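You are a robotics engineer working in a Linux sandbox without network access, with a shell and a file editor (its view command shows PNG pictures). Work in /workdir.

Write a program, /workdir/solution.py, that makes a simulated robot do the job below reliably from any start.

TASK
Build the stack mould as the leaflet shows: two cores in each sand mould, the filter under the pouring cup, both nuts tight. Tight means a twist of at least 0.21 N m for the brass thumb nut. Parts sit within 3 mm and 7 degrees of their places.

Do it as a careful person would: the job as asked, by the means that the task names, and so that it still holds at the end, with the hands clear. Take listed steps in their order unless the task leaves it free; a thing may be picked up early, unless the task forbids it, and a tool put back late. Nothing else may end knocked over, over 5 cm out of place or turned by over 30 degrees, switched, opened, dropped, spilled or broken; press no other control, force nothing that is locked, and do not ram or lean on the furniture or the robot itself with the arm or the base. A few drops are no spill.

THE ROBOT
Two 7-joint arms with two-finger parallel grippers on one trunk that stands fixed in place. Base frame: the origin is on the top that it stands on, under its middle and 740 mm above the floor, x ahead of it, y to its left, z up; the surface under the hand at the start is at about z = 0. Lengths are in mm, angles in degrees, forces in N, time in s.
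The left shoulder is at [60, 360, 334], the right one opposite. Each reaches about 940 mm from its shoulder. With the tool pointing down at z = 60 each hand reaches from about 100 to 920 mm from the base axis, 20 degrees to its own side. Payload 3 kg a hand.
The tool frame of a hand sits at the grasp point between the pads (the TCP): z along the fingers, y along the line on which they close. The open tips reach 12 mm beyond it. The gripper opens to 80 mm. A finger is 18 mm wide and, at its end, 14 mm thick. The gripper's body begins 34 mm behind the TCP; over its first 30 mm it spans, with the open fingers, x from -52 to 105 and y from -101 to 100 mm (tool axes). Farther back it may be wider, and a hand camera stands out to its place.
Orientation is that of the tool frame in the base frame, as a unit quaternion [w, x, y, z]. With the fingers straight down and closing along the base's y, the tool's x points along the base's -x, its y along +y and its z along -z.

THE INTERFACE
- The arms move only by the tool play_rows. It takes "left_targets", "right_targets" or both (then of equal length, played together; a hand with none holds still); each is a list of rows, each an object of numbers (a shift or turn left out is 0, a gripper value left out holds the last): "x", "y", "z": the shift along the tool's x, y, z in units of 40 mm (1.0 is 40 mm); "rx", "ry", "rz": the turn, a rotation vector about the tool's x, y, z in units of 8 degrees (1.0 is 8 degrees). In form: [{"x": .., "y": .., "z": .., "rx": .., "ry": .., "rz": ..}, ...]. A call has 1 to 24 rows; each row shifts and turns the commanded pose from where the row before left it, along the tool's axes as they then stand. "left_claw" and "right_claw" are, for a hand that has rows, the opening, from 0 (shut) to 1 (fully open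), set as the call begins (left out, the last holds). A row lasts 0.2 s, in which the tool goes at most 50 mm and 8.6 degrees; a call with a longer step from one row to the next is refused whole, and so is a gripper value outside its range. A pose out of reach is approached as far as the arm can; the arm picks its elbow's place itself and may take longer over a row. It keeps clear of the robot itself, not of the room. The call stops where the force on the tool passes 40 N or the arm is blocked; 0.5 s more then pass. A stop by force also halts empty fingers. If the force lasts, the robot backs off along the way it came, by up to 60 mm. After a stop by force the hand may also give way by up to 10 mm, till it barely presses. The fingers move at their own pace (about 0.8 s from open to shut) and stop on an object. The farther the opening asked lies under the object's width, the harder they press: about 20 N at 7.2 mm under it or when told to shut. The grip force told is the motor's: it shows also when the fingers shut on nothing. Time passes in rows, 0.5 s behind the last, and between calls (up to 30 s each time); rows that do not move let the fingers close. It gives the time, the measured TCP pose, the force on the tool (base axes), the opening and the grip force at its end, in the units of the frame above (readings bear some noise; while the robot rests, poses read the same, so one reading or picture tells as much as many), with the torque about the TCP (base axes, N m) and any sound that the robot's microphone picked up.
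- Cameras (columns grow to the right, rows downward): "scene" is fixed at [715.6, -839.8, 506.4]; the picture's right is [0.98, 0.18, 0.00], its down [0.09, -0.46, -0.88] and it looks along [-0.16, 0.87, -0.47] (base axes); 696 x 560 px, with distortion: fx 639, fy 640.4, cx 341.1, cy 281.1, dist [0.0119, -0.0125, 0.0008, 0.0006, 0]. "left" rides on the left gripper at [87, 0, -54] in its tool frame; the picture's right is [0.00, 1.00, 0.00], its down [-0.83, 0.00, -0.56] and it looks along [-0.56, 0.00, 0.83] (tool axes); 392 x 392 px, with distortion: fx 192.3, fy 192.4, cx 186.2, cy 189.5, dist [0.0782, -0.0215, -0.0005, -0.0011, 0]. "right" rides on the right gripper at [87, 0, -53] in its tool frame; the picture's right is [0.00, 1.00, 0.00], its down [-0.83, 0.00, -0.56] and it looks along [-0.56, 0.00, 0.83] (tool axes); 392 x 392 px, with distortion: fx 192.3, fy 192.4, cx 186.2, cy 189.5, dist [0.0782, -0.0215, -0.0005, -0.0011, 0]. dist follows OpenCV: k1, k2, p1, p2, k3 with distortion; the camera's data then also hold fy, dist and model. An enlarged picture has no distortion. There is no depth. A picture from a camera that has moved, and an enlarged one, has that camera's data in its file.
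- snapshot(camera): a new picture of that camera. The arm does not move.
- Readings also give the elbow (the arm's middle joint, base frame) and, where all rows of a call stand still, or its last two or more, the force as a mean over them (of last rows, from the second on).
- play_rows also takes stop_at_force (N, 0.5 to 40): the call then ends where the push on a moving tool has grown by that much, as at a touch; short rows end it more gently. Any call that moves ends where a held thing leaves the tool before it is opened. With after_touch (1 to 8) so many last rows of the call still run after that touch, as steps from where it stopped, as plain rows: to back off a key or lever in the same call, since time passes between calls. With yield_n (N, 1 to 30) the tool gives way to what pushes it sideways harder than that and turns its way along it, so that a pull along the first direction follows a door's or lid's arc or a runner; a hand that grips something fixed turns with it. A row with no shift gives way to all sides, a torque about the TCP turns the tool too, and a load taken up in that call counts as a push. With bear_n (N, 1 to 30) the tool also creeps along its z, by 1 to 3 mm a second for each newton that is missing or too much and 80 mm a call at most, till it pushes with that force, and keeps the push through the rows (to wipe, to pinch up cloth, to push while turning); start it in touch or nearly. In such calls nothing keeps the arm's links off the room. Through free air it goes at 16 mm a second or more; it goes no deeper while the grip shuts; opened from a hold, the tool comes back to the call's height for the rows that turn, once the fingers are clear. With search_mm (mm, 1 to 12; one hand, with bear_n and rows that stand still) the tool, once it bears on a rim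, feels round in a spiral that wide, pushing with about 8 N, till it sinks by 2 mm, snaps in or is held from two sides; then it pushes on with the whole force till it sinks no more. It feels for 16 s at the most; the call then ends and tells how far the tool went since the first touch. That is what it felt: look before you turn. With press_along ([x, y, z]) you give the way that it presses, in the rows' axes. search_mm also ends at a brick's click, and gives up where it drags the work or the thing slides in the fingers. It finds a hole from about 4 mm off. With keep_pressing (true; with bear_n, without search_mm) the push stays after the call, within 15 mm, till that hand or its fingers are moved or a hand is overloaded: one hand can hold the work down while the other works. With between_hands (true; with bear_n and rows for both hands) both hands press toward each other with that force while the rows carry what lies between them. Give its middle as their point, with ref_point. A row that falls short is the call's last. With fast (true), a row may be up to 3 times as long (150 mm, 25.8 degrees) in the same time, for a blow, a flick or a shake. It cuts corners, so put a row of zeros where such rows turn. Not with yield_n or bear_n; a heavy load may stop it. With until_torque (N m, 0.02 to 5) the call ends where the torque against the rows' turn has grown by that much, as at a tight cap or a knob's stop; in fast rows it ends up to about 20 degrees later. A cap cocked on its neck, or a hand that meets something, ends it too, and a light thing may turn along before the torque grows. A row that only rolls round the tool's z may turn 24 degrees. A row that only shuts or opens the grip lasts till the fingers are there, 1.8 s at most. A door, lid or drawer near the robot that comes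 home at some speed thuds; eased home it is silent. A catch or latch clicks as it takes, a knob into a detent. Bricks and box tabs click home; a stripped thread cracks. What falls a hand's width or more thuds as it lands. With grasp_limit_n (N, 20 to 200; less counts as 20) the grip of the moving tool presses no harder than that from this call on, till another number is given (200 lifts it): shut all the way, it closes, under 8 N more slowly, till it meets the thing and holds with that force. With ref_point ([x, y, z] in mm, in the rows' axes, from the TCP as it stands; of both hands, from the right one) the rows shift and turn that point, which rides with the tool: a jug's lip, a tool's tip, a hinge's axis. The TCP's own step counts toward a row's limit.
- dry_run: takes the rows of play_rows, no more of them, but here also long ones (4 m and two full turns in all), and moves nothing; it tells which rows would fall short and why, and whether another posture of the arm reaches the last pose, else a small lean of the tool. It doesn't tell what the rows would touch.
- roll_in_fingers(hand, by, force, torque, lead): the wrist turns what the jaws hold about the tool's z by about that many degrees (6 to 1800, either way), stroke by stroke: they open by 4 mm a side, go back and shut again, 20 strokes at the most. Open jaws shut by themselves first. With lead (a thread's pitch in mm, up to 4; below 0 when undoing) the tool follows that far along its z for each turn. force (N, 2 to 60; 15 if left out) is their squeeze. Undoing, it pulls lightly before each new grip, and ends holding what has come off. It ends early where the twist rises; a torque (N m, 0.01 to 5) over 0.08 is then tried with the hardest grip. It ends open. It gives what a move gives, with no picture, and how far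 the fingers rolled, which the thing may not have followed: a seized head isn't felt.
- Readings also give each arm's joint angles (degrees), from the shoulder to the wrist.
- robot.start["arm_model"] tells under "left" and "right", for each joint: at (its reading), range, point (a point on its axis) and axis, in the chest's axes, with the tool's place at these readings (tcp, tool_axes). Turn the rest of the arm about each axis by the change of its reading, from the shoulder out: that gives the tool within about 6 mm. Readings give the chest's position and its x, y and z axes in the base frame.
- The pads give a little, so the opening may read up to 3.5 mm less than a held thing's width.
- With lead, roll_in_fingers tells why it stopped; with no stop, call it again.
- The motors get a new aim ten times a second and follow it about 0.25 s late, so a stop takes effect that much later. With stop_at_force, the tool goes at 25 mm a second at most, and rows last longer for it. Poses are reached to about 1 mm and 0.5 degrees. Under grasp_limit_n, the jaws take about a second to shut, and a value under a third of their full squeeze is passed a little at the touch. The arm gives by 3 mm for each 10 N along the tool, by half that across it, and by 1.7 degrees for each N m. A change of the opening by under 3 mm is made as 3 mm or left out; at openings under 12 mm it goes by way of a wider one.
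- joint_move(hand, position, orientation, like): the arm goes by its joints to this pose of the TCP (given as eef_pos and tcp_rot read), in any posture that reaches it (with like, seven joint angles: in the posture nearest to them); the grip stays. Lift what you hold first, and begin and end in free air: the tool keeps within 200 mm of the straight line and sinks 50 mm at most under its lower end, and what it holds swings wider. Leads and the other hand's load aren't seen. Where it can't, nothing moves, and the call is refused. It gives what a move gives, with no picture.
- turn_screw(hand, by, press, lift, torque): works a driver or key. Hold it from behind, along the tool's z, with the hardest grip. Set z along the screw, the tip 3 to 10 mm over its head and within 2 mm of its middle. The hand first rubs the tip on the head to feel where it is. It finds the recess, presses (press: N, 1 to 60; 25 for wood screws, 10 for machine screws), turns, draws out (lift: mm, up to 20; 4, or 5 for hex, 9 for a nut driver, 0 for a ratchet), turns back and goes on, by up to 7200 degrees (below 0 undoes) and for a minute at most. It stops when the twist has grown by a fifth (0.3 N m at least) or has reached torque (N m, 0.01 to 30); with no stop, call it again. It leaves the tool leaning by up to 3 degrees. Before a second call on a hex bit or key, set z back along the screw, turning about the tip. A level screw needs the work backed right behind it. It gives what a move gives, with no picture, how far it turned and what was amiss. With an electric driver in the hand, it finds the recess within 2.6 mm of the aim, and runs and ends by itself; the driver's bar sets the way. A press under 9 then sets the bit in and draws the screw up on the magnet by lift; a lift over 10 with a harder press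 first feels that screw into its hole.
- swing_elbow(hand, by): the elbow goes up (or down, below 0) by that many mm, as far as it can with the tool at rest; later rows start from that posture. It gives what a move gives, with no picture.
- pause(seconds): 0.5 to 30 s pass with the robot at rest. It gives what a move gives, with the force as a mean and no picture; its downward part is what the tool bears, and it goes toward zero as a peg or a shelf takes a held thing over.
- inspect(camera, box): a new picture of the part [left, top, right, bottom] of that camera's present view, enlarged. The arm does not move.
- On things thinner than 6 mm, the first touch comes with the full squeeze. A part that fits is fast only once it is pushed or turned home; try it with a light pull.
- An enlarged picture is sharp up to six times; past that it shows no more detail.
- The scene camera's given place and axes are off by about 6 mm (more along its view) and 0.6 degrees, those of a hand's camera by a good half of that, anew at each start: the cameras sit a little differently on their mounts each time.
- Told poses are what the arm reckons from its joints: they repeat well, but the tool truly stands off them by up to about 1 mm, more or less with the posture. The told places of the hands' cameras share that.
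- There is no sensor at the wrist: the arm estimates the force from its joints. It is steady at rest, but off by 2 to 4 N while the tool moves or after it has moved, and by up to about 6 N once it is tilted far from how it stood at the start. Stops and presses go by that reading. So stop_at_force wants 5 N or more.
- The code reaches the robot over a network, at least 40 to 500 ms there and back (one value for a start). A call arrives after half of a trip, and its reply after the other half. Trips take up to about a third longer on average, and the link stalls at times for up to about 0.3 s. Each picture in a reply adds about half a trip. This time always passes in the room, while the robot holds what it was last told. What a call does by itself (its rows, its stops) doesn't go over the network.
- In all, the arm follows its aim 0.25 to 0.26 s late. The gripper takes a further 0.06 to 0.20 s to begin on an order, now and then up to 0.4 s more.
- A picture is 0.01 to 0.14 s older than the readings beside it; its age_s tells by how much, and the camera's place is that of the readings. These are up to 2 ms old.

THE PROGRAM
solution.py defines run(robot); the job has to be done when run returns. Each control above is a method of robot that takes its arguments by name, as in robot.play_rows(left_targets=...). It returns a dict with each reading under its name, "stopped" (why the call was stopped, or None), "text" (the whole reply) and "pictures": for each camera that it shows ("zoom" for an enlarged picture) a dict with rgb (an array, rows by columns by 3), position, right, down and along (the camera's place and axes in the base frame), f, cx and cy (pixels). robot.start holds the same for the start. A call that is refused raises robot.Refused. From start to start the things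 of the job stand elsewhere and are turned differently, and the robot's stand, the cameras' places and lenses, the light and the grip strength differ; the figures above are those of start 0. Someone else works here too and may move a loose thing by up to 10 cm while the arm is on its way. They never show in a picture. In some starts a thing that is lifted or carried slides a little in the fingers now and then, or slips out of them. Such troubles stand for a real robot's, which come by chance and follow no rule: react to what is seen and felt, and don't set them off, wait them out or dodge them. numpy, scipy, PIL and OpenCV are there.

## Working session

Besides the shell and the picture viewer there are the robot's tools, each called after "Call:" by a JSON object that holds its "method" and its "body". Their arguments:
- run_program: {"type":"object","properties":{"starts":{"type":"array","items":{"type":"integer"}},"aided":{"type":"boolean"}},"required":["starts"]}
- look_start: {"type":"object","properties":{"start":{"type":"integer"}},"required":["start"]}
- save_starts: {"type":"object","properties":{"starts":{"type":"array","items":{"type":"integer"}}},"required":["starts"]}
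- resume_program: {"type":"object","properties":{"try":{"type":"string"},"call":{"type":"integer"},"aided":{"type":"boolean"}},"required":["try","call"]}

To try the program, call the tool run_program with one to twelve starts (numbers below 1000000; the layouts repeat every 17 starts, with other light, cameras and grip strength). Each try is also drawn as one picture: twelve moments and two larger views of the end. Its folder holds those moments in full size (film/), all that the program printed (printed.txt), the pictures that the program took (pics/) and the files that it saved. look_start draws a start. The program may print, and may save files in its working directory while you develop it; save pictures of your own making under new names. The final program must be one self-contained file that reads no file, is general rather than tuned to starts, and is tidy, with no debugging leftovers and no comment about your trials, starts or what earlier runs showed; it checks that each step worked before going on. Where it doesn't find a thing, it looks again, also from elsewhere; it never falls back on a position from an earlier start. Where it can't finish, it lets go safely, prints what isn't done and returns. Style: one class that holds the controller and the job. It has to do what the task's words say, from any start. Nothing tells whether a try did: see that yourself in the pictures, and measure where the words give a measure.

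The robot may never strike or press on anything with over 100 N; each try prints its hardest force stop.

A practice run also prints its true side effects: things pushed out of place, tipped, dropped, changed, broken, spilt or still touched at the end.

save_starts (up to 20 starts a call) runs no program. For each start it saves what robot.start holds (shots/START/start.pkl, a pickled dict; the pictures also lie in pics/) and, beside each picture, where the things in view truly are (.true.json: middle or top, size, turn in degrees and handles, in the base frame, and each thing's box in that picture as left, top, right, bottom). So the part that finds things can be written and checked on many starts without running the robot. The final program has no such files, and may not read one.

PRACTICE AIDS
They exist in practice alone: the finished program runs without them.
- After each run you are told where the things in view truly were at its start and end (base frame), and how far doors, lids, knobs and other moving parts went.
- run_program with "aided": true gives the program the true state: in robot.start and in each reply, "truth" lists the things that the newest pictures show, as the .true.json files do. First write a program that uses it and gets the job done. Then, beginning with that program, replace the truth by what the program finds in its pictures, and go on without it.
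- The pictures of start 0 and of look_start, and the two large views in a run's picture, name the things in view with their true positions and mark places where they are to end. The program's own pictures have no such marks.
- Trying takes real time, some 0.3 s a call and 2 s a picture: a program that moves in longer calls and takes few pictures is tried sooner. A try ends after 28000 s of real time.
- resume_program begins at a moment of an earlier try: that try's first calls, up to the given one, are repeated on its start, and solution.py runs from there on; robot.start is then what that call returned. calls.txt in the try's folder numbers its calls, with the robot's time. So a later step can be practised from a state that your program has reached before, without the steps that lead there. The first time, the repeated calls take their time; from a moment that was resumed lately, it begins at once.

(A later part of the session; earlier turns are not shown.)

```bash
cd /workdir; sed -n 1,340p src/f_job.py
```

```text
# ------------------------------------------------------------------------------------------------- job

def leaflet():
    """The steps in their order.

    Each has a kind of part, its place along the line of the rods, the height of its underside there, and the
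    ledges: how far over that height the part can catch on something as it goes down.
    """
    steps, z = [], BASE_TOP
    for _ in range(4):
        steps += [('mould', 0, z)] + [('core', x, z + HEIGHT['mould'] - SEAT_DEPTH) for x in SEATS]
        z += HEIGHT['mould']
    top = z + HEIGHT['cover']
    steps += [('cover', 0, z), ('filter', 0, top - RECESS_DEPTH), ('plate', 0, top)]
    steps += [('collar', x, top + HEIGHT['plate']) for x in RODS]
    steps += [('nut', x, top + HEIGHT['plate'] + HEIGHT['collar']) for x in RODS] + [('cup', 0, top)]

    def ledges(kind, z):
        if kind in HOLDER:
            return [{'core': SEAT_DEPTH - 8, 'filter': RECESS_DEPTH, 'cup': HEIGHT['plate'] + 2}[kind]]
        cores = [HEIGHT['core'] - SEAT_DEPTH] if kind in ('mould', 'cover') and z > BASE_TOP else []
        return [ledge - z for ledge in (ROD_TOP, THREAD_FOOT) if ledge > z] + cores

    return [Record(kind=kind, x=x, z=z, ledges=ledges(kind, z)) for kind, x, z in steps]


STATIONS = {'right': ((230, -230), (540, -170)), 'left': ((420, 330), (630, 290))}
HOLDER = {'core': 'mould', 'filter': 'cover', 'cup': 'plate'}
NUT_PITCH, NUT_TORQUE, TRIES = 1.25, 0.34, 10


class Mishap(Exception):
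    """A step went wrong in a way that another try may mend."""


class StackMouldBuilder:
    """Drives the robot and builds the stack mould."""

    def __init__(self, robot):
        self.robot, self.reply = robot, robot.start
        self.correction, self.cast = {hand: np.eye(4) for hand in SIDE}, {}
        self.mount = {hand: inv(self.tool(hand)) @ told_camera(robot.start['pictures'][hand]) for hand in SIDE}
        self.wide = {hand: self.view_of(hand, robot.start['pictures'][hand]) for hand in SIDE}
        self.opening, self.aim = {hand: 80 for hand in SIDE}, {hand: self.tool(hand) for hand in SIDE}
        self.bench, self.past = np.zeros(MAP_SIZE, np.float32), None
        self.steps, self.stack, self.loose, self.tried, self.surveys = leaflet(), [], [], [], 0
        self.hand, self.held, self.dropped, self.room = 'right', None, None, widened(self.bench)

    # Moving

    def tool(self, hand=None):
        hand = hand or self.hand
        w, x, y, z = self.reply[f'{hand}_tcp_rot']
        return frame(self.reply[f'{hand}_eef_pos'], Rotation.from_quat([x, y, z, w]).as_matrix())

    def width(self):
        return self.reply[f'{self.hand}_grip_width']

    def play(self, poses, **options):
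        """Leads the tool through poses; tells whether it was stopped by a touch that the options ask for."""
        rows = rows_through([halfway(self.aim[self.hand], self.tool()), *poses])
        for k in range(0, len(rows), 24):
            self.reply = self.robot.play_rows(**{f'{self.hand}_targets': rows[k:k + 24],
                                                 f'{self.hand}_claw': 0 if self.held else self.opening[self.hand] / 80}, **options)
            self.aim[self.hand] = self.tool() if self.reply['stopped'] else poses[-1]
            if self.held and self.width() < self.held.width - 5:
                self.dropped, self.held = part(self.held.kind, self.tool() @ self.held.pose), None
                raise Mishap(f'the {self.dropped.kind} is not in the fingers')
            if self.reply['stopped'] and not options:
                raise Mishap(self.reply['stopped'])
            if self.reply['stopped']:
                return True
        return False

    def move(self, goal, step=25, rest=0, **options):
        return self.play(between(self.hand, self.tool(), goal, step) + [goal] * rest, **options)

    def lower(self, goal, step=2.5, force=7):
        """Feels its way to the goal; tells whether it touched something."""
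        return self.move(goal, step, stop_at_force=force)

    def stir(self, start, depth, radius):
        """Sinks from start in small circles, so that a hole finds its way past a step; tells whether it was stopped."""
        turns = np.arange(1, 25) * 2 * np.pi / 5
        return self.play([frame((radius * np.cos(a), radius * np.sin(a), -depth * a / turns[-1])) @ start for a in turns], stop_at_force=9)

    def route(self, hand, start, goal, opening):
        """Tool poses that lead from start to goal over all that stands between them; a small part is carried low."""
        way = np.array([start, *between(hand, start, goal, 36)])
        if self.held and self.held.kind not in LONG:
            way[:-1, 2, 3] = np.minimum(way[:-1, 2, 3], start[2, 3] + 15)
        lifts = lift_needed(hand, way, opening, self.room, len(MARGINS) - 1)
        lifts = np.maximum(lifts, lack(self.room[-1], way, hand_points(opening)[0]) + 15)
        if self.held:
            lifts = np.maximum(lifts, lack(self.room[-1], way, carry(self.held.pose, skin(self.held.kind))) + 15)
        if lifts.max() <= 0 and not self.held:
            return list(way[1:])
        heights, k = ndimage.maximum_filter1d(way[:, 2, 3] + np.maximum(lifts + 5, 0), 3), np.arange(len(way))
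        way[:, 2, 3] = (heights - 30 * np.abs(k - k[:, None])).max(axis=1)
        return [*between(hand, start, way[0], 30), *way[1:], way[-1], *between(hand, way[-1], goal, 12 if lifts[-1] > 0 else 30)]

    def travel(self, goal, opening=None):
        """Takes the working hand to the goal through free air, and lets it come to rest with its elbow up."""
        self.opening[self.hand] = opening or self.opening[self.hand]
        self.play(self.route(self.hand, self.tool(), goal, self.opening[self.hand]) + [goal])
        sag = arm_joints(self.hand, goal[None])[0][0, 2] - self.reply[f'{self.hand}_elbow'][2]
        if sag > 25:
            self.reply = self.robot.swing_elbow(hand=self.hand, by=float(sag))

    def use(self, hand):
        """Makes a hand the working one; the other one waits at its own side."""
        if hand != self.hand:
            self.park()
        self.hand = hand

    def park(self):
        self.update_room()
        self.travel(frame((400, 470 * SIDE[self.hand], 330)) @ DOWN)

    def reachable(self, poses):
        """Whether the working arm can go through these tool poses."""
        poses = [self.tool(), *poses]
        way = [pose for a, b in zip(poses, poses[1:]) for pose in between(self.hand, a, b, 1000, 100)]
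        try:
            return 'every row is in reach' in self.robot.dry_run(**{f'{self.hand}_targets': rows_through(poses[:1] + way)})['text']
        except self.robot.Refused:
            return False

    def update_room(self, without=None):
        self.room = widened(draw_heights(self.bench, self.others(without)))

    def others(self, thing):
        return [t for t in self.stack + self.loose if t is not thing]

    def ground(self):
        """Map of the height of what a round part can stand on."""
        return draw_heights(self.bench * (self.bench < PILE_TOP), [t for t in self.stack + self.loose if t.kind in LONG])

    def forget(self, thing):
        self.loose = [t for t in self.loose if t is not thing]

    # Looking

    def view_of(self, hand, picture):
        tool = frame(self.tool(hand)[:3, 3], (told_camera(picture) @ inv(self.mount[hand]))[:3, :3])
        view = Record(image=cv2.GaussianBlur(np.float32(picture['rgb']), (0, 0), 0.9), f=picture['f'], tool=tool,
                      centre=np.array([picture['cx'], picture['cy']]), mount=self.mount[hand], correction=self.correction[hand],
                      gripper=Record(solid=hand_shape(self.reply[f'{hand}_grip_width']), pose=tool), screens=[])
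        if hand in self.cast:
            view.labels = label(view, self.cast[hand])
        return view

    def zoom(self, centre, half):
        """An enlarged view of a square of the working hand's picture."""
        size = len(self.wide[self.hand].image) - 1
        half = np.clip(half, size / 12, size / 2)
        centre = np.clip(centre, half, size - half)
        box = [float(v) for v in (*centre - half, *centre + half)]
        view = self.view_of(self.hand, self.robot.inspect(camera=self.hand, box=box)['pictures']['zoom'])
        if self.held:
            view.screens = [part(self.held.kind, view.tool @ self.held.pose)]
        return view

    def look(self, points, border=12):
        """A view of some points with a border of so many mm round them."""
        wide = Record(**{**vars(self.wide[self.hand]), 'tool': self.tool()})
        pixels, depth = project(wide, points)
        pixels = np.clip(pixels, 0, len(wide.image))
        return self.zoom((pixels.min(axis=0) + pixels.max(axis=0)) / 2,
                         np.ptp(pixels, axis=0).max() / 2 + border * wide.f / np.median(depth) + 4)

    def viewpoints(self, point, away, count, variety):
        """Tool poses from which the camera sees a point from well-spread directions.

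        With a variety above 0 the hand is also turned differently for each; below 0 it is turned little.
        """
        mount, poses, rays = self.mount[self.hand], [], []
        neutral = yaw_of(self.hand, frame(point))
        for twist, tilt, slant, bearing in product(range(-120, 121, 40), (5, 25, 45), (8, 38), range(0, 360, 45)):
            axes, ray = spin(neutral[0] - neutral[1] + twist) @ pitch(tilt) @ DOWN, (spin(bearing) @ pitch(slant))[:3, 2]
            sight = -ray @ (axes @ mount)[:3, :3]
            line = point + np.arange(20, away, 4)[:, None] * ray
            if abs(sight[0]) < 0.6 * sight[2] and -0.7 * sight[2] < sight[1] < 0.25 * sight[2] \
                    and (height_at(self.room[2], line) < line[:, 2]).all():
                poses.append(frame(point + away * ray - (axes @ mount)[:3, 3]) @ axes)
                rays.append(ray)
        poses, rays = np.reshape(poses, (-1, 4, 4)), np.reshape(rays, (-1, 3))
        costs = cost(self.hand, poses, 80, self.room)

        def unlike(pose):
            return np.degrees(Rotation.from_matrix(poses[:, :3, :3] @ pose[:3, :3].T).magnitude())

        chosen, spread = [], rays[:, 2] * -30 + min(variety, 0) * unlike(self.tool())
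        while len(chosen) < count and np.isfinite(costs).any():
            best = np.argmax(spread - 5 * costs)
            costs[best] = np.inf
            if self.reachable([poses[best]]):
                apart = np.degrees(np.arccos(np.clip(rays @ rays[best], -1, 1))) + variety * unlike(poses[best])
                spread = np.minimum(spread, apart) if chosen else apart
                chosen.append(poses[best])
        return sorted(chosen, key=lambda pose: yaw_of(self.hand, pose)[0]) if variety > 0 else chosen

    def views_round(self, thing, count=3, variety=-0.2):
        """Close views of a thing from several sides, by the nearer hand."""
        point, views = middle(thing), []
        self.use('left' if point[1] > 60 else 'right')
        self.update_room(thing)
        poses = self.viewpoints(point, 215 if thing.kind in LONG else 170, count, variety)
        self.update_room()
        for pose in poses:
            self.travel(pose, 80)
            views.append(self.look(corners(thing), 10 if thing.kind in LONG else 25))
        return views

    def study(self, thing):
        """Measures a thing from close by, whichever way it lies; tells whether it is there."""
        views, others = self.views_round(thing), self.others(thing)
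        if len(views) < 2:
            return False
        for _ in range(2):
            place = middle(thing)
            found = locate(thing, views, others) if thing.kind in LONG else \
                identify(alike(thing.kind), place, views, self.ground(), others, 0.75)
            vars(thing).update(vars(found), studied=True)
            if norm(middle(thing) - place) < 4:
                break
        return thing.score > 0.47

    def calibrate(self, hand):
        """Finds how a hand's camera sits on its mount, from views all round a mould."""
        slabs = [t for t in self.loose if t.kind in ('mould', 'cover') and (middle(t)[1] > 60) == (hand == 'left')]
        if not slabs:
            raise Mishap(f'no mould in sight of the {hand} hand')
        slab = min(slabs, key=lambda t: norm(middle(t)[:2] - (500, 280 * SIDE[hand])) + 150 * (t.kind == 'cover'))
        views = self.views_round(slab, 4, 1)
        fit(slab, views, (3, 3, 5, 5, 5, 5), 13, self.others(slab), calibrate=True)
        slack = (3, 3, 3, 3, 3, 3)
        if lean(slab.pose) < 2 and abs(slab.pose[2, 3] - BOARD_TOP) < 4:
            slab.pose[2, 3], slack = BOARD_TOP, (3, 3, 3, 3, 3, 0.03)
        if np.mean(fit(slab, views, slack, 5, self.others(slab), calibrate=True)) < 0.5:
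            self.correction[hand][:] = np.eye(4)
            raise Mishap(f'the {hand} camera does not measure the mould')

    def overview(self, hand):
        """Views of a hand's side of the bench from high up, from new places each time."""
        self.use(hand)
        stations, axes = [], pitch(19) @ DOWN
        shift = min(self.surveys, 1) * 60 * np.array([np.cos(2.4 * self.surveys), np.sin(2.4 * self.surveys)])
        for place in STATIONS[hand]:
            camera = (place[0] + min(shift[0], 0), place[1] + shift[1], 520)
            self.travel(frame(camera - (axes @ self.mount[hand])[:3, 3]) @ axes, 80)
            size = len(self.wide[hand].image)
            stations.append([self.zoom(size * np.array(spot), 0.174 * size) for spot in product((0, 0.5, 1), (0, 0.48))])
        if hand not in self.cast:
            self.cast[hand] = colour_cast(sum(stations, []))
        for view in sum(stations, []):
            view.labels = label(view, self.cast[hand])
        return stations

    def missing(self):
        """The kinds of which fewer are known, and well seen, than the steps to come need."""
        need, have = [step.kind for step in self.steps], [t.kind for t in self.loose if t.studied or sure(t)]
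        return [kind for kind in GRIPS if have.count(kind) < need.count(kind)]

    def shift_stack(self, thing, pose):
        """Gives one thing of the stack a new pose; the others go along."""
        shift = pose @ inv(thing.pose)
        for other in self.stack:
            other.pose = shift @ other.pose

    def find_base(self, stations, zone):
        """Looks for the base where it was last seen, then round that place and all over."""
        def tried(pose):
            base = part('base', pose)
            load = [part(t.kind, pose @ inv(self.stack[0].pose) @ t.pose) for t in self.stack[1:]]
            views = showing(base, sum(stations, []))
            fit(base, views, (0, 0, 5, 8, 8, 0), 9, load)
            base.score, base.level = np.mean(sorted(fit(base, views, (0, 0, 3, 4, 4, 0), 4, load))[-2:] or 0), 0
            return base

        found = [tried(t.pose) for t in self.stack[:1]]
        if not found or found[0].score < 0.45:
            poses = [t.pose for views in stations for t in long_sightings(['base'], views, zone, [])]
            if len(self.stack) > 1:
                poses = [frame((x, y, 0)) @ self.stack[0].pose for x, y in product(range(-36, 37, 18), repeat=2)]
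            found += map(tried, poses)
        base = max(found, key=lambda t: t.score + 0.05 * (t is found[0]), default=None)
        if base is None or base.score < 0.25:
            raise Mishap('the base is not found')
        self.stack = self.stack or [base]
        self.shift_stack(self.stack[0], base.pose)

    def take_stock(self, things, before):
        """Adds things to the loose parts. Doubtful ones, and those seen only before, are studied if their kind is short."""
        for k, thing in enumerate(things):
            same = [t for t in before if t.studied and t.kind in alike(thing.kind) and norm(middle(t) - middle(thing)) < 8]
            things[k] = same[0] if same and not sure(thing) else thing
        doubtful = sorted((t for t in things if not t.studied and not sure(t)), key=lambda t: -t.score)
        self.loose += things
        for thing in doubtful + [t for t in before if vacant(t, self.stack + self.loose)]:
            self.forget(thing)
            if set(alike(thing.kind)) & set(self.missing()):
                self.loose.append(thing)
                if not self.study(thing) or not vacant(thing, self.others(thing)):
                    self.forget(thing)

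    def survey(self):
        """Finds all parts that are not yet in their places, and the first time what else stands on the bench."""
        stations = self.overview(self.hand) + self.overview('left' if self.hand == 'right' else 'right')
        self.surveys += 1
        if self.past is None:
            past = past_table(stations)
            self.stack = []
            self.find_base(stations, past < 12)
            self.loose = [t for t in find_long_parts(stations, past < 12, self.stack) if t.score > 0.4]
            self.bench = bench_heights(stations, past, self.stack + self.loose)
            for hand in sorted(SIDE, key=lambda hand: hand != self.hand):
                self.calibrate(hand)
            self.past, self.loose = past_table(stations), []
        self.find_base(stations, self.past < 12)
        slabs = find_long_parts(stations, self.past < 12, self.stack)
        plain = [t for t in slabs if t.score > 0.4]
        if len(self.stack) == 1 and not self.tried:
            self.bench = bench_heights(stations, self.past, self.stack + plain)
        zone = (self.past < 12) & (self.bench < 50) & clear_of_robot()
        before, self.loose = self.loose, plain
        rounds = find_round_parts(stations, zone, BOARD_TOP, self.ground(), self.stack + plain)
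        self.loose = []
        self.take_stock(slabs + rounds, before)
        hosts = [t for t in self.stack if t.kind in LONG]
        for host in [t for t in self.loose if t.kind in LONG] + hosts[:1] + hosts[1:][-1:]:
            if set(self.missing()) - set(LONG):
                floor = BASE_TOP if host.kind == 'base' else middle(host)[2] + HEIGHT[host.kind] / 2
                self.take_stock(find_round_parts(stations, footprint([host]), floor, self.ground(), self.stack + self.loose), [])
        self.update_room()

    # Picking
```

```bash
cd /workdir; sed -n 341,680p src/f_job.py
```

```text
    def plans(self, thing, goal, direct):
        """Ways to bring a thing straight to the goal, or else ways to make it lie better."""
        self.update_room(thing)
        there = widened(draw_heights(self.bench, self.loose)) if thing.kind == 'mould' else self.room
        for hand in SIDE:
            if direct:
                yield from direct_plans(hand, thing, goal, self.room, there, self.tried)
            elif thing.kind in LONG:
                yield from sliding_plans(hand, thing, self.room, self.tried)
            else:
                yield from staging_plans(hand, thing, self.room, self.past, self.tried)

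    def plan(self, step):
        """The best way that the arms can go for a step; a part that lies on top of another is taken first."""
        goal = self.goal(step)
        things = sorted((t for t in self.loose if t.kind == step.kind), key=lambda t: norm(middle(t) - goal[:3, 3]))
        on_top = [t for t in things if middle(t)[2] > BOARD_TOP + HEIGHT[t.kind] / 2 + 9]
        for group, direct in product((on_top, things), (True, False)):
            for thing in group:
                for plan in sorted(self.plans(thing, goal, direct), key=lambda plan: plan.cost)[:12]:
                    above = [raised(pose, max(240 - pose[2, 3], 50)) for pose in (plan.pick, plan.place)]
                    self.use(plan.hand)
                    if self.reachable([above[0], plan.pick, above[0], above[1], plan.place]):
                        thing.pose, plan.thing = plan.pose, thing
                        return plan
        raise Mishap(f'no {step.kind} is found that can be gripped')

    def confirm(self, thing, views):
        """Measures a thing anew where it is believed to be; tells whether it is there and lies as believed."""
        found, others = part(thing.kind, thing.pose), self.others(thing)
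        if thing.kind in LONG:
            found.score = np.mean(fit(found, views, (3, 3, 3, 4, 4, 2), 5, others))
        elif abs(thing.pose[2, 2]) > 0.9999:
            found = recognise(thing.kind, middle(thing), views, underside(thing), others)
        else:
            found.score = np.mean(fit(found, views, (3, 3, 3, 2, 2, 1), 2.5, others))
        if found.score < 0.45 or found.pose[:3, 2] @ thing.pose[:3, 2] < 0.9:
            return False
        thing.pose = found.pose if thing.kind in LONG else frame(found.pose[:3, 3], turned_to(thing.pose, found.pose[:3, 2]))
        return True

    def pick(self, plan):
        """Measures the plan's thing on the way down and takes it; tells whether it was there."""
        thing, grip, views = plan.thing, inv(plan.thing.pose) @ plan.pick, []
        clear = corners(thing)[:, 2].max() - carry(plan.pick, hand_points(plan.opening)[0])[:, 2].min() + 8
        self.update_room()
        self.travel(raised(plan.pick, clear + 45), plan.opening)
        for height in (clear, 0.6 * clear):
            views.append(self.look(corners(thing), 15))
            if not self.confirm(thing, views):
                return False
            if self.lower(raised(thing.pose @ grip, height), 5):
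                raise Mishap(f'something is in the way over the {thing.kind}')
        pick = thing.pose @ grip
        if self.lower(pick, 3) and self.tool()[2, 3] > pick[2, 3] + 2.5:
            raise Mishap(f'something is in the way beside the {thing.kind}')
        self.forget(thing)
        self.update_room()
        self.held = part(thing.kind, inv(grip))
        self.held.origin, self.held.width, self.held.opening = thing.pose, plan.width, plan.opening
        self.play([self.tool()], grasp_limit_n=GRIPS[thing.kind].squeeze)
        if self.width() > plan.width + 2.5:
            self.release()
            raise Mishap(f'the {thing.kind} sits wrongly in the fingers')
        self.held.pose[[0, 2], 3] = (inv(self.tool()) @ thing.pose)[[0, 2], 3]
        return True

    def measure_held(self, view, guided=False):
        """Finds how the held part sits in the fingers; returns the angle by which it has turned there.

        Of a part that the rods guide, only a turn between the pads and a slide along them count.
        """
        seen = Record(**{**vars(view), 'tool': np.eye(4), 'screens': [], 'gripper': Record(solid=view.gripper.solid, pose=np.eye(4))})
        held, long = self.held, self.held.kind in LONG
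        tries = [part(held.kind, held.pose)]
        near = [part(t.kind, inv(view.tool) @ t.pose) for t in self.stack if t.kind in ('base', HOLDER.get(held.kind))]
        tries[0].score = fit(tries[0], [seen], (2, 4, 1, 2, 1, 2) if long else (0.5, 3, 0.5, 1.2, 0.3, 1.2), 4, near)[0]
        if tries[0].score < 0.6:
            for tilt, slide in product((-20, -13, -6, 0, 6, 13, 20), (0, 5)):
                tries.append(part(held.kind, frame((0, 0, slide + 5)) @ pitch(tilt) @ frame((0, 0, -5)) @ held.pose))
                tries[-1].score = fit(tries[-1], [seen], (1 + 3 * long, 5, 1, 4, 0.6 + long, 4), 5, near)[0] - 0.08
        best = max(tries, key=lambda t: t.score)
        if best.score < 0.35:
            raise Mishap(f'the {held.kind} is not seen in the fingers')
        if guided:
            tip = Rotation.from_matrix(best.pose[:3, :3] @ held.pose[:3, :3].T).as_rotvec() * (0, 1, 0)
            best.pose = frame(np.where((1, 0, 1), best.pose[:3, 3], held.pose[:3, 3]), turn(tip) @ held.pose[:3, :3])
        change, held.pose = np.degrees(np.arccos(np.clip(best.pose[:3, 2] @ held.pose[:3, 2], -1, 1))), best.pose
        return change

    def held_corners(self):
        return carry(self.tool(), corners(self.held))

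    def release(self):
        """Opens the fingers and draws the hand up; returns the part as it was left."""
        thing, self.opening[self.hand], self.held = part(self.held.kind, self.tool() @ self.held.pose), self.held.opening, None
        self.play([self.tool()])
        self.move(raised(self.tool(), 35), 12, 1)
        return thing

    def set_down(self, place):
        """Puts the held part on the bench, about where a tool pose leaves it."""
        self.travel(raised(place, 30))
        kind, before = self.held.kind, self.held.pose
        try:
            self.measure_held(self.look(self.held_corners()))
        except Mishap:
            self.held.pose = before
        ground = height_at(self.bench, carry(place, middle(self.held)))
        gap = 0 if kind in LONG else underside(part(kind, place @ self.held.pose)) - ground
        if not self.lower(raised(place, 5 - gap), 5):
            self.lower(raised(place, -1.5 - gap), 1.5, 5)
        thing = self.release()
        if kind not in LONG and lean(thing.pose) < 60:
            thing.pose = frame((*middle(thing)[:2], ground))
        self.loose.append(thing)
        self.update_room()

    def put_back(self):
        """Frees the hand: a long part goes back where it was, a round one to a free place."""
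        held, place = self.held, None
        if held.kind not in LONG:
            places = free_spots(self.hand, self.tool()[:3, 3], self.room, self.past)
            place = resting_poses(self.hand, held.kind, inv(held.pose), held.opening, places, self.room)[1]
        self.set_down(held.origin @ inv(held.pose) if place is None else place)

    def slide(self, plan):
        """Draws the held long part along the bench as far as the plan says, and leaves it there."""
        self.move(frame(plan.place[:3, 3] - plan.pick[:3, 3] + (0, 0, 1)) @ self.tool(), 4, stop_at_force=12)
        self.loose.append(self.release())

    # Placing

    def holder(self, step):
        """The part that a step's part is set into, or else the base."""
        return [t for t in self.stack if t.kind == HOLDER.get(step.kind, 'base')][-1]

    def goal(self, step):
        holder = self.holder(step).pose
        return frame((*carry(holder, (step.x, 0, 0))[:2], holder[2, 3] + step.z - self.holder(step).level)) @ spin(heading(holder[:3, 0]))

    def aimed(self, step, place):
        """The tool pose, turned about like place, that brings the held part to the step's goal."""
        goal, held = self.goal(step), self.held
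        if held.kind in LONG:
            return min((goal @ spin(yaw) @ inv(held.pose) for yaw in (0, 180)), key=lambda p: norm(p[:3, :3] - place[:3, :3]))
        upright = frame(axes=turned_to(place @ held.pose, (0, 0, 1))) @ inv(held.pose) if lean(place @ held.pose) > 3 else place
        return frame(goal[:3, 3] - (upright @ held.pose)[:3, 3]) @ upright

    def marks(self, step):
        """Points on what a step's part is to be set on."""
        if step.kind in HOLDER:
            return corners(self.holder(step))
        return carry(self.stack[0].pose, [(x, 0, z) for x in ([step.x] if step.x else RODS) for z in (ROD_TOP - 20, ROD_TOP)])

    def measure_holder(self, step, views):
        """Measures anew what a step's part is to be set on."""
        holder = self.holder(step)
        found = part('tips' if holder.kind == 'base' else holder.kind, holder.pose)
        slack = (0, 0, 0, 4, 4, 1.5) if found.kind == 'tips' and step.x else (0, 0, 2, 4, 4, 1.5)
        support = fit(found, views, slack, 5, [t for t in self.stack[1:] if t is not holder])
        if support.max() < 0.45:
            raise Mishap(f'the {holder.kind} is not where it was')
        self.shift_stack(holder, found.pose)

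    def sight_rods(self, step, plan):
        """Measures the rods with the empty hand turned as it will be for the step, so that its errors cancel."""
        self.update_room()
        self.travel(raised(plan.place, ROD_TOP + 80 - plan.place[2, 3]), plan.opening)
        views = [self.look(self.marks(step))]
        self.measure_holder(step, views)
        self.move(raised(self.tool(), -50), 20, 1)
        self.measure_holder(step, views + [self.look(self.marks(step))])

    def hover(self, step, place):
        """Brings the held part just over its first ledge, measuring it and its goal; tells whether its grip will do."""
        entry = step.ledges[0]
        if step.kind in HOLDER:
            over = lift_needed(self.hand, self.aimed(step, place)[None], self.opening[self.hand], self.room, len(MARGINS) - 1)[0]
            self.travel(raised(self.aimed(step, place), max(over + 5, entry + 50)))
            self.measure_holder(step, [self.look(self.marks(step))])
            self.move(raised(self.aimed(step, place), max(over + 5, entry + 50)))
            self.move(raised(self.aimed(step, place), entry + 16), 12, 1)
        else:
            self.travel(raised(self.aimed(step, place), entry + 22))
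        view = self.look(np.vstack([self.held_corners(), self.marks(step)]) if step.kind not in LONG else self.held_corners())
        self.measure_held(view)
        if step.kind not in LONG:
            self.measure_holder(step, [view])
        target = self.aimed(step, place)
        points = carry(target, np.vstack(hand_points(self.width())))
        if min(distance(t.solid, carry(inv(t.pose), points)).min() for t in self.stack) < (1 if step.kind == 'mould' else 0.3):
            return False
        self.move(raised(target, entry + 8), 4)
        return True

    def height(self, step):
        """How far the held part is over its goal."""
        return (self.tool() @ self.held.pose)[2, 3] - self.goal(step)[2, 3]

    def ease(self, step, place, height):
        """Sets the held part straight where it is, then draws it up to a height over its goal."""
        target = self.aimed(step, place)
        self.move(raised(target, self.height(step) + 1.5), 1, 1)
        if self.lower(raised(target, max(height, self.height(step))), 4, 12):
            raise Mishap(f'the {step.kind} is stuck')

    def pass_ledge(self, step, place, ledge, radius):
        """One go at taking the held part down past a ledge, straight or stirred; it is eased back if that fails."""
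        target = self.aimed(step, place)
        if not self.lower(raised(target, ledge + 3.5), 8, 10) and not (radius and self.stir(raised(target, ledge + 3), 6, radius)):
            self.lower(raised(target, max(ledge - 7, -2.5)), 1.8, 6)
        passed = self.height(step) < max(ledge - 4.5, 2.2)
        if step.kind in LONG or not passed:
            passed &= self.measure_held(self.look(self.held_corners()), step.kind in LONG) < 1.5
        if not passed:
            self.ease(step, place, ledge + 3.5)
        return passed

    def insert(self, step, place):
        """Lowers the held part into its place and tells whether it got there; if not, it is lifted clear again."""
        if not self.hover(step, place):
            return False
        if all(any(self.pass_ledge(step, place, ledge, radius) for radius in (0, 1, 1.5, 2)) for ledge in step.ledges):
            if step.kind == 'nut':
                return self.screw_down(step, place)
            target = self.aimed(step, place)
            for _ in range(3):
                if self.height(step) > 6:
                    self.lower(raised(target, 4), 8, 10)
            if step.ledges[-1] > 7:
                self.lower(raised(target, -2.5), 1.5, 6)
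            if self.height(step) < 2.2:
                return True
        self.ease(step, place, step.ledges[0] + 16)
        return False

    def roll(self, by):
        """Turns the nut between the fingers along its thread; tells whether the twist reached the full torque."""
        self.reply = self.robot.roll_in_fingers(hand=self.hand, by=by, lead=float(np.sign(by)) * NUT_PITCH, force=20, torque=NUT_TORQUE)
        self.aim[self.hand] = self.tool()
        return 'rose to the torque' in (self.reply['stopped'] or '')

    def screw_down(self, step, place):
        """Starts the held nut on its thread, turns it tight and draws the hand up; one that binds is backed off."""
        seat = self.aimed(step, place)
        self.lower(seat, 1.5, 5)
        self.reply = self.robot.play_rows(**{f'{self.hand}_targets': [{'rz': 2}] * 4}, bear_n=4)
        self.held = None
        for _ in range(8):
            tight, gap = self.roll(1800), self.tool()[2, 3] - seat[2, 3]
            if gap < (2 if tight else -3):
                break
            if tight:
                self.roll(-200)
        self.play([self.tool()])
        self.move(raised(self.tool(), 35), 12, 1)
        if not tight or gap >= 2:
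            raise Mishap('the nut does not come tight')
        return True

    def seated(self, step, thing):
        """Whether a part is seen in its place; then it joins the stack, else the loose parts if it is seen at all."""
        goal = self.goal(step)
        thing.pose = goal if thing.kind not in LONG else min((goal @ spin(yaw) for yaw in (0, 180)), key=lambda p: norm(p - thing.pose))
        if fit(thing, [self.look(corners(thing))], (1, 1, 1, 1, 1, 1), 2.5, self.stack)[0] < 0.5 and not self.study(thing):
            raise Mishap(f'the {step.kind} is not in its place')
        there = thing.kind == step.kind and norm(middle(thing) - carry(goal, (0, 0, HEIGHT[step.kind] / 2))) < 2.5 \
            and min(lean(thing.pose), 180 - lean(thing.pose) if step.kind in SYMMETRIC else 180) < 5
        if there:
            thing.pose, thing.level = frame(middle(thing) - (0, 0, HEIGHT[step.kind] / 2)) @ spin(heading(thing.pose[:3, 0])), step.z
        self.loose = [t for t in self.loose if vacant(t, [thing])]
        (self.stack if there else self.loose).append(thing)
        self.update_room()
        return there

    def attempt(self, step):
        """One go at a step; tells whether its part is in its place after it."""
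        dropped, self.dropped = self.dropped, None
        if dropped and norm((middle(dropped) - self.goal(step)[:3, 3])[:2]) < 40:
            return self.seated(step, dropped)
        plan = self.plan(step)
        self.tried += [plan.pick, plan.place]
        if plan.final and step.kind not in HOLDER:
            self.sight_rods(step, plan)
        if not self.pick(plan):
            if not self.study(plan.thing):
                raise Mishap(f'the {step.kind} is not where it was')
            return False
        if not plan.final and step.kind in LONG:
            self.slide(plan)
            return False
        self.move(raised(self.tool(), 16), 8)
        if not plan.final:
            self.set_down(plan.place)
            return False
        if not any(self.insert(step, plan.place) for _ in range(2)):
            self.put_back()
            return False
        return self.seated(step, self.release() if self.held else part('nut', self.goal(step)))

    def recover(self):
        """Frees the working hand and draws it up."""
        if self.held:
            self.put_back()
        self.play([self.tool()])
        self.move(raised(self.tool(), np.clip(300 - self.tool()[2, 3], 0, 60)))

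    def build(self):
        """Does the steps in their order; after a mishap it frees the hand, looks round again and goes on."""
        tries, lost, parked = 0, True, False
        while not parked and tries < TRIES + 3:
            tries += 1
            try:
                if lost:
                    self.recover()
                if not self.steps or tries > TRIES:
                    self.park()
                    parked = True
                    continue
                if lost:
                    self.survey()
                    lost = False
                if self.attempt(self.steps[0]):
                    self.steps, self.tried, tries = self.steps[1:], [], 0
            except (Mishap, self.robot.Refused) as mishap:
                print(f'Trying again: {mishap}')
                lost = True
        print('Not done: ' + ', '.join(step.kind for step in self.steps) if self.steps else 'The stack mould is built.')


def run(robot):
    StackMouldBuilder(robot).build()
```

```bash
cd /workdir; cat dev/trailer.py dev/mk.py dev/ed.py dev/x5.py dev/log.sh dev/seg.sh; ls dev
```

```text
# ======================= development trailer =======================
import pickle, time, zlib, base64, traceback, copy
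np.set_printoptions(suppress=True, precision=2, linewidth=200)
LOG, VIEWS, STATES = [], [], {}
B = StackMouldBuilder
def _d(t): return f"{t.kind} {middle(t).round(1)} yaw {heading(t.pose[:3,0]):.1f} lean {lean(t.pose):.1f} s{t.score:.2f}"
def _p(h,p): return f"{p[:3,3].round(1)} tw {yaw_of(h,p)[1]:.0f} tilt {np.degrees(np.arcsin(p[2,0])):.0f} roll {np.degrees(np.arcsin(p[2,1])):.0f}"
class Proxy:
    def __init__(s, r, n=0): s.r=r; s.n=n; s.start=r.start; s.Refused=r.Refused; s.t=r.start.get('t',0); s.truth=[]
    def __getattr__(s, k):
        f=getattr(s.r,k)
        def g(**a):
            s.n+=1; out=f(**a); s.t=out.get('t',s.t)
            if k=='inspect': s.pic=out['pictures']['zoom']
            if out.get('truth'): s.truth=out['truth']
            if k in ('roll_in_fingers','swing_elbow'):
                h=a['hand']; print('   ',k,round(a['by']),'t',out['t'],out[h+'_eef_pos'],'elbow',out[h+'_elbow'],'q',np.round(out[h+'_joint angles']).astype(int),out.get('fingers rolled'),out.get('strokes'),out['stopped'],out.get('sound') or '')
            if (k=='dry_run' and 'every row is in reach' not in out['text']): print('     ',k,out['text'][:330].replace('\n',' '))
            return out
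        return g
def wrap(name, after=None, before=None):
    f=getattr(B,name)
    def g(self,*a,**k):
        pre=before(self,*a,**k) if before else None
        try: out=f(self,*a,**k)
        except Mishap as e:
            if not hasattr(e,'said'): e.said=print(f'   !{name}: {e}')
            raise
        except (ValueError,IndexError,TypeError,KeyError,AttributeError,NameError,cv2.error) as e:
            print('BUG',traceback.format_exc()[-700:]); raise Mishap('bug')
        if after: after(self,out,pre,*a,**k)
        return out
    setattr(B,name,g)
def a_play(s,out,pre,poses,**o):
    h=s.hand; e=s.tool()[:3,3]-poses[-1][:3,3]; r=np.degrees(Rotation.from_matrix(s.tool()[:3,:3]@poses[-1][:3,:3].T).magnitude())
    print(f"      #{s.robot.n} t{s.robot.t:.0f} {h[0]} n{len(poses)} {s.tool()[:3,3].round(1)} e{e.round(1)} r{r:.1f} F{np.round(s.reply[h+'_contact_force'])} M{np.round(s.reply[h+'_moment'],2)} w{s.width()} g{s.reply[h+'_gripper_force']} q{np.round(s.reply[h+'_joint angles']).astype(int)[[0,1,2,6]]} sag{arm_joints(h,s.tool()[None])[0][0,2]-s.reply[h+'_elbow'][2]:.0f}",(s.reply['stopped'] or '').replace('the force on the tool changed by as much as was asked','TOUCH').replace("; the commanded pose now lies on the row's line, as far along as the tool got",'')[:150], s.reply.get('sound') or '')
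wrap('play',a_play)
def a_zoom(s,v,pre,*a):
    v.id=len(VIEWS)
    VIEWS.append(dict(png=cv2.imencode('.png',s.robot.pic['rgb'])[1],f=v.f,tool=v.tool,centre=v.centre,mount=v.mount,correction=v.correction.copy(),width=s.width(),hand=s.hand,cast=s.cast.get(s.hand),held=copy.deepcopy(s.held and (s.held.kind,s.held.pose)),truth=s.robot.truth,n=s.robot.n))
wrap('zoom',a_zoom)
_fit=fit; LAST=[None]
def fit(thing,views,slack,span,others=(),calibrate=False):
    p0=thing.pose.copy(); out=_fit(thing,views,slack,span,others,calibrate); LAST[0]=out
    LOG.append((thing.kind,[getattr(v,'id',None) for v in views],p0,thing.pose.copy(),out,[(t.kind,t.pose) for t in others],bool(len(views) and np.allclose(views[0].tool,np.eye(4)))))
    return out
def tru(s,t):
    T=[x for x in s.robot.truth if t.kind in x['name'] or (t.kind=='tips' and 'base' in x['name'])]
    if not T: return ''
    x=min(T,key=lambda x:norm(middle(t)-x['centre'])); return f"| true {x['centre']} {x['yaw']} {x['tilt']}"
wrap('confirm',lambda s,o,pre,t,v:print(f'   confirm v{v[-1].id} {o}',_d(t),'moved',(middle(t)-pre).round(1),'sup',LAST[0].round(2),tru(s,t)),lambda s,t,v:middle(t))
wrap('study',lambda s,o,pre,t:print(f'   study v{len(VIEWS)-1} {o}',pre,'->',_d(t),tru(s,t)),lambda s,t:_d(t))
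def a_held(s,o,pre,v,*a):
    w=part(s.held.kind,v.tool@s.held.pose); print(f'   held v{v.id} turn {o:.1f} shift',(middle(s.held)-pre).round(2),'sup',LAST[0].round(2),_d(w),tru(s,w))
wrap('measure_held',a_held,lambda s,v,*a:middle(s.held))
wrap('measure_holder',lambda s,o,pre,st,v:print(f'   holder v{v[-1].id}',_d(s.holder(st)),'moved',(middle(s.holder(st))-pre).round(2),'sup',LAST[0].round(2),tru(s,s.holder(st))),lambda s,st,v:middle(s.holder(st)))
wrap('seated',lambda s,o,pre,st,t:print(f'   seated v{len(VIEWS)-1} {o}',_d(t),'off',(t.pose[:3,3]-s.goal(st)[:3,3]).round(1),'sup',LAST[0].round(2),tru(s,t)))
wrap('pass_ledge',lambda s,o,pre,st,p,l,r:print(f'   ledge {l} r{r} {o} h{s.height(st):.1f}'))
wrap('hover',lambda s,o,pre,st,p:o or print('   hover False'))
wrap('insert',lambda s,o,pre,st,p:print(f'   insert {o}'))
wrap('plan',lambda s,p,pre,*a:print('  PLAN',f'{time.process_time()-pre:.1f}s',p and f"{_d(p.thing)} {p.hand} final {p.final} w{p.width} c{p.cost:.1f} {_p(p.hand,p.pick)} -> {_p(p.hand,p.place)}"),lambda *a:time.process_time())
wrap('calibrate',lambda s,o,pre,h:print('   calib',h,s.correction[h][:3,3].round(2),np.degrees(Rotation.from_matrix(s.correction[h][:3,:3]).as_rotvec()).round(2),LAST[0].round(2)))
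def a_survey(s,o,pre):
    for t in s.stack+s.loose: print('    ',_d(t))
    print('  SURVEY missing',s.missing(),'t',s.robot.t)
wrap('survey',a_survey)
def snapshot(s,tag):
    d={k:v for k,v in vars(s).items() if k not in('robot','reply','room') and not callable(v)}
    d=copy.deepcopy(d)
    for v in d['wide'].values(): v.image=np.zeros(v.image.shape,np.uint8)
    if d['past'] is not None: d['past']=np.clip(d['past'],-120,120).astype(np.int8)
    d['bench']=d['bench'].astype(np.int16)
    STATES[s.robot.n]=(tag,zlib.compress(pickle.dumps(d),1))
T0=time.time()
def b_attempt(s,st):
    print(f'STEP {21-len(s.steps)} {st.kind} {st.x} call {s.robot.n} t {s.robot.t:.0f} real {time.time()-T0:.0f}'); snapshot(s,st.kind)
wrap('attempt',None,b_attempt)
wrap('screw_down',None,lambda s,st,p:(print('SCREW call',s.robot.n),setattr(s,'place',p),snapshot(s,'screw')))
def restore(robot,n,blob):
    s=B.__new__(B); vars(s).update(pickle.loads(zlib.decompress(base64.b64decode(blob))))
    s.robot,s.reply=Proxy(robot,n),robot.start; s.bench=np.float32(s.bench); s.past=np.float32(s.past)
    for t in s.stack+s.loose+[s.held]*bool(s.held): t.solid=SHAPES[t.kind]
    s.update_room(); s.aim={h:s.tool(h) for h in SIDE}; s.tried=getattr(s,'tried',[]); s.steps=leaflet()[20-len(s.steps):]
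    s.recover=lambda:vars(s).pop('recover')
    first=[True]; old=s.survey
    def survey():
        if first: first.pop()
        else: old()
    s.survey=survey
    return s
def run(robot):
    s=restore(robot,*RESUME) if RESUME else B(Proxy(robot))
    try: experiment(s)
    except BaseException: print(traceback.format_exc()[-900:])
    print('.\n'*30+'END t',s.robot.t,'real',round(time.time()-T0),'left',len(s.steps),'surveys',s.surveys)
    pickle.dump((VIEWS,LOG),open('views.pkl','wb')); pickle.dump(STATES,open('states.pkl','wb'))
def experiment(s): s.build()
RESUME=None
"""mk.py [final] | [exp=file] [resume=RUNDIR:CALL]"""
import sys,glob,pickle,base64
a=dict(x.split('=',1) if '=' in x else (x,1) for x in sys.argv[1:])
s=''.join(open(f).read() for f in sorted(glob.glob('/workdir/src/[a-z]_*.py')))
if 'final' not in a:
    s+=open('/workdir/dev/trailer.py').read()
    if 'exp' in a: s+=open(a['exp']).read()
    if 'resume' in a:
        d,n=a['resume'].split(':'); S=pickle.load(open(f'/workdir/runs/{d}/states.pkl','rb'))
        s+=f"\nRESUME=({int(n)},{base64.b64encode(S[int(n)][1])!r})\n"
open('/workdir/solution.py','w').write(s); compile(s,'solution.py','exec'); print(len(s.splitlines()),'lines')
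def sub(path, old, new):
    s=open(path).read(); assert s.count(old)==1,(path,old[:70],s.count(old))
    open(path,'w').write(s.replace(old,new))
def between(path, a, b, new):
    s=open(path).read(); i=s.index(a); j=s.index(b,i) if b else len(s)
    open(path,'w').write(s[:i]+new+s[j:])
B,C,D,P,F=['/workdir/src/'+n for n in ('b_shapes.py','c_vision.py','d_survey.py','e_plan.py','f_job.py')]
def experiment(s):
    s.build()
    if s.steps: return
    s.use('left'); h='left'
    for nut in [t for t in s.stack if t.kind=='nut']:
        g=frame(nut.pose[:3,3]+(0,0,15.5)); g=g@spin(yaw_of(h,g@DOWN)[0]-yaw_of(h,g@DOWN)[1]+20)@DOWN
        s.travel(raised(g,40),42); s.lower(g,3)
        s.reply=s.robot.play_rows(left_targets=[{}]*3,left_claw=0,grasp_limit_n=200)
        out=[]
        for k in range(12):
            s.reply=s.robot.play_rows(left_targets=[{'rz':0.125*(k>0)},{},{}])
            out.append((round(float(yaw_of(h,s.tool())[0]),1),s.reply['left_moment'][2]))
            if abs(out[-1][1]-out[0][1])>0.5: break
        print('TWIST',out,s.reply['left_gripper_force'],s.reply.get('sound'))
        s.aim[h]=s.tool(); s.play([s.tool()]*3); s.move(raised(s.tool(),40))
    s.park()
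#!/bin/sh
# log.sh RUN [pattern]: condensed log
f=$(ls -d /workdir/runs/$1* | head -1)/printed.txt
grep -v "^      #" $f | grep -v "^     [a-z]* \[" | sed 's/ s0.00//; s/^ *//; s/  */ /g; s/\[ /[/g; s/ \]/]/g' | grep -e "${2:-.}" | cut -c1-${3:-190}
#!/bin/sh
# seg.sh RUN FROMCALL TOCALL [width]: log between two calls
f=$(ls -d /workdir/runs/$1* | head -1)/printed.txt
awk -v a=$2 -v b=$3 '/^ *#[0-9]+ /{n=substr($1,2)+0} n>=a&&n<=b' $f | grep -v "^     [a-z]* \[" | sed 's/ s0.00//; s/^ *//; s/  */ /g; s/\[ /[/g; s/ \]/]/g; s/ q\[[^]]*\] sag[-0-9]*//; s/stopped in row \([0-9]*\) ([a-z]* hand):/r\1/; s/ M\[[^]]*\]//; s/\. / /g; s/\.\]/]/g' | cut -c1-${4:-175}
base.py
e1.py
e10.py
e2.py
e3.py
e4.py
e5.py
e6.py
e7.py
e8.py
e9.py
ed.py
held.py
log.sh
mk.py
mont.py
par.sh
seg.sh
show.py
showlog.py
src_030
state.py
t_ground.py
t_maps.py
t_plan.py
t_survey.py
trailer.py
util.py
vis.py
x1.py
x2.py
x3.py
x4.py
x5.py
```

```bash
cd /workdir; for s in 51 59 61 62 64 66 67; do echo == $s; grep -E "roll_in_fingers|TWIST|SCREW" runs/031_start$s/printed.txt | sed 's/elbow \[[^]]*\]//; s/q \[[^]]*\]//; s/  */ /g; s/the twist at the wrist rose to the torque asked for/TORQUE/' | cut -c1-260; done
```

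```text
== 51
SCREW call 616
 roll_in_fingers 1800 t 1084.9 [459.3, -27.2, 191.5] 1020.0 7 None 
 roll_in_fingers 1800 t 1147.5 [459.4, -27.1, 188.2] 930.0 6 None 
 roll_in_fingers 1800 t 1208.3 [459.5, -27.2, 188.6] 540.0 6 TORQUE 
SCREW call 692
 roll_in_fingers 1800 t 1365.0 [487.3, 120.1, 191.3] 1050.0 7 None 
 roll_in_fingers 1800 t 1426.0 [487.2, 120.1, 186.2] 900.0 6 None 
 roll_in_fingers 1800 t 1452.3 [487.3, 119.7, 185.5] 156.0 3 TORQUE 
TWIST [(-69.3, 0.32), (-69.8, 0.4), (-70.9, 0.32), (-71.9, 0.46), (-72.8, 0.28), (-73.8, 0.31), (-74.8, 0.46), (-76.1, 0.26), (-76.9, 0.37), (-78.1, 0.29), (-78.9, 0.25), (-80.0, 0.41)] 25.0 None
TWIST [(-54.7, 0.18), (-55.4, 0.05), (-56.5, -0.01), (-57.3, 0.09), (-58.6, -0.1), (-59.5, -0.04), (-60.3, -0.15), (-61.2, 0.34), (-61.8, 0.46), (-62.5, 0.47), (-63.5, 0.62), (-64.5, 0.56)] 24.9 None
== 59
SCREW call 572
 roll_in_fingers 1800 t 975.5 [503.9, 45.0, 191.4] 1040.0 7 None 
 roll_in_fingers 1800 t 1035.4 [503.9, 45.2, 188.3] 900.0 6 None 
 roll_in_fingers 1800 t 1059.6 [503.9, 44.9, 188.5] 148.0 3 TORQUE 
SCREW call 619
 roll_in_fingers 1800 t 1194.8 [354.9, 60.6, 192.1] 980.0 6 None 
 roll_in_fingers 1800 t 1254.3 [354.8, 60.5, 189.2] 900.0 6 None 
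 roll_in_fingers 1800 t 1286.8 [354.7, 61.0, 188.7] 184.0 4 TORQUE 
TWIST [(-60.5, 0.0), (-61.2, 0.1), (-62.3, -0.04), (-63.3, 0.04), (-64.4, -0.1), (-65.5, -0.06), (-66.3, -0.06), (-67.6, -0.1), (-68.5, -0.07), (-69.6, -0.02), (-70.6, -0.13), (-71.4, -0.07)] 20.2 None
TWIST [(-71.0, -0.12), (-71.4, 0.01), (-72.6, -0.13), (-73.7, -0.1), (-74.8, -0.03), (-75.8, -0.05), (-76.8, -0.17), (-77.2, 0.11), (-78.2, 0.28), (-79.0, 0.29), (-80.0, 0.25), (-80.9, 0.32)] 20.8 None
== 61
SCREW call 623
 roll_in_fingers 1800 t 940.4 [437.5, 16.9, 194.7] 990.0 7 None 
 roll_in_fingers 1800 t 1001.5 [437.4, 17.3, 190.6] 910.0 6 None 
 roll_in_fingers 1800 t 1041.9 [437.6, 17.0, 188.7] 184.0 5 TORQUE 
SCREW call 664
 roll_in_fingers 1800 t 1161.1 [440.7, 167.5, 192.0] 930.0 6 None 
 roll_in_fingers 1800 t 1222.5 [440.9, 167.3, 188.2] 900.0 6 None 
 roll_in_fingers 1800 t 1266.8 [440.9, 167.3, 186.5] 274.0 5 TORQUE 
TWIST [(-67.7, -0.11), (-68.5, -0.02), (-69.8, 0.02), (-70.6, -0.11), (-71.4, -0.08), (-72.2, 0.02), (-73.0, 0.21), (-73.7, 0.31), (-74.7, 0.39), (-75.7, 0.67)] 25.8 None
TWIST [(-52.0, 0.18), (-52.3, 0.3), (-53.6, 0.09), (-54.4, 0.26), (-55.7, 0.23), (-56.5, 0.28), (-57.4, 0.14), (-58.6, 0.17), (-59.6, 0.22), (-60.5, 0.12), (-61.6, 0.26), (-62.5, 0.08)] 25.6 None
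== 62
SCREW call 655
 roll_in_fingers 1800 t 1247.1 [574.2, 198.8, 192.5] 1030.0 7 None 
 roll_in_fingers 1800 t 1311.2 [573.7, 199.4, 189.1] 900.0 6 None 
 roll_in_fingers 1800 t 1337.3 [574.0, 199.4, 188.2] 149.0 3 TORQUE 
SCREW call 696
 roll_in_fingers 1800 t 1477.3 [423.9, 209.7, 192.4] 970.0 6 None 
 roll_in_fingers 1800 t 1538.8 [424.0, 209.6, 189.6] 910.0 6 None 
 roll_in_fingers 1800 t 1574.2 [423.9, 209.7, 188.4] 223.0 4 TORQUE 
TWIST [(-42.6, -0.29), (-42.9, 0.05), (-44.2, -0.08), (-45.0, -0.12), (-46.0, -0.03), (-47.0, -0.11), (-48.2, -0.11), (-49.3, 0.01), (-50.4, 0.01), (-51.3, -0.1), (-52.5, -0.15), (-53.4, -0.17)] 30.9 None
TWIST [(-47.3, -0.1), (-47.8, 0.09), (-49.0, 0.15), (-50.1, 0.1), (-50.9, 0.21), (-52.0, 0.07), (-53.0, 0.02), (-54.0, 0.21), (-55.0, 0.19), (-56.1, 0.15), (-57.2, 0.15), (-58.0, 0.2)] 30.9 None
== 64
SCREW call 830
 roll_in_fingers 1800 t 1300.6 [592.5, 87.9, 190.7] 990.0 7 None 
 roll_in_fingers 1800 t 1361.6 [592.5, 88.1, 187.4] 930.0 6 None 
 roll_in_fingers 1800 t 1395.2 [592.6, 87.6, 186.7] 142.0 4 TORQUE 
SCREW call 871
 roll_in_fingers 1800 t 1514.2 [464.2, 164.3, 192.6] 1020.0 7 None 
 roll_in_fingers 1800 t 1575.5 [463.9, 164.6, 189.0] 900.0 6 None 
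 roll_in_fingers 1800 t 1600.9 [464.1, 164.7, 188.5] 156.0 3 TORQUE 
TWIST [(-52.3, -0.1), (-53.2, 0.1), (-54.3, -0.01), (-55.3, -0.05), (-56.4, -0.06), (-57.2, 0.07), (-58.5, -0.08), (-59.3, -0.07), (-60.4, -0.08), (-61.0, 0.29), (-61.8, 0.31), (-62.7, 0.36)] 26.9 None
TWIST [(-50.8, 0.05), (-51.7, 0.12), (-52.7, 0.17), (-53.6, 0.19), (-54.8, 0.18), (-55.8, 0.22), (-56.9, 0.21), (-57.8, 0.23), (-58.9, 0.19), (-60.1, 0.16), (-60.7, 0.15), (-62.0, -0.01)] 26.8 None
== 66
SCREW call 572
 roll_in_fingers 1800 t 1071.2 [460.5, 31.2, 191.4] 1000.0 7 None 
 roll_in_fingers 1800 t 1132.6 [460.5, 31.4, 187.4] 910.0 6 None 
 roll_in_fingers 1800 t 1158.9 [460.3, 31.4, 186.1] 149.0 3 TORQUE 
SCREW call 599
 roll_in_fingers 1800 t 1267.7 [607.3, 62.6, 193.1] 1090.0 7 None 
 roll_in_fingers 1800 t 1331.8 [607.0, 63.5, 190.3] 900.0 6 None 
 roll_in_fingers 1800 t 1358.7 [607.5, 62.9, 190.1] 134.0 3 TORQUE 
TWIST [(-64.3, 0.12), (-64.8, 0.08), (-66.0, 0.14), (-67.0, 0.14), (-68.0, 0.2), (-68.9, 0.29), (-69.9, 0.2), (-70.8, 0.35), (-71.8, 0.21), (-72.8, 0.35), (-73.7, 0.21), (-74.8, 0.19)] 36.0 None
TWIST [(-53.9, -0.16), (-54.5, -0.02), (-55.5, -0.01), (-56.7, 0.01), (-57.7, -0.1), (-58.8, -0.13), (-59.7, -0.11), (-61.0, -0.12), (-61.8, -0.27), (-63.1, -0.14), (-64.0, -0.33), (-64.8, -0.19)] 35.8 None
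== 67
SCREW call 675
 roll_in_fingers 1800 t 1044.3 [449.6, 55.0, 191.9] 1050.0 7 None 
 roll_in_fingers 1800 t 1108.7 [449.8, 54.8, 188.6] 900.0 6 None 
 roll_in_fingers 1800 t 1158.4 [450.5, 55.2, 188.4] 318.0 6 TORQUE 
SCREW call 719
 roll_in_fingers 1800 t 1288.0 [599.6, 59.4, 192.1] 1080.0 7 None 
 roll_in_fingers 1800 t 1352.4 [599.4, 59.4, 188.9] 900.0 6 None 
 roll_in_fingers 1800 t 1378.1 [599.1, 59.2, 188.9] 142.0 3 TORQUE 
TWIST [(-63.3, 0.06), (-64.1, 0.02), (-65.4, 0.0), (-66.2, -0.04), (-67.6, 0.06), (-68.4, 0.03), (-69.2, 0.07), (-69.8, 0.32), (-70.6, 0.19), (-71.7, 0.56), (-72.4, 0.35), (-73.4, 0.45)] 39.5 None
TWIST [(-54.1, 0.29), (-54.6, 0.37), (-55.8, 0.44), (-56.5, 0.29), (-57.6, 0.26), (-58.6, 0.49), (-59.5, 0.56), (-60.5, 0.71), (-61.6, 0.41), (-62.5, 0.37), (-63.5, 0.56), (-64.4, 0.38)] 38.8 None
```

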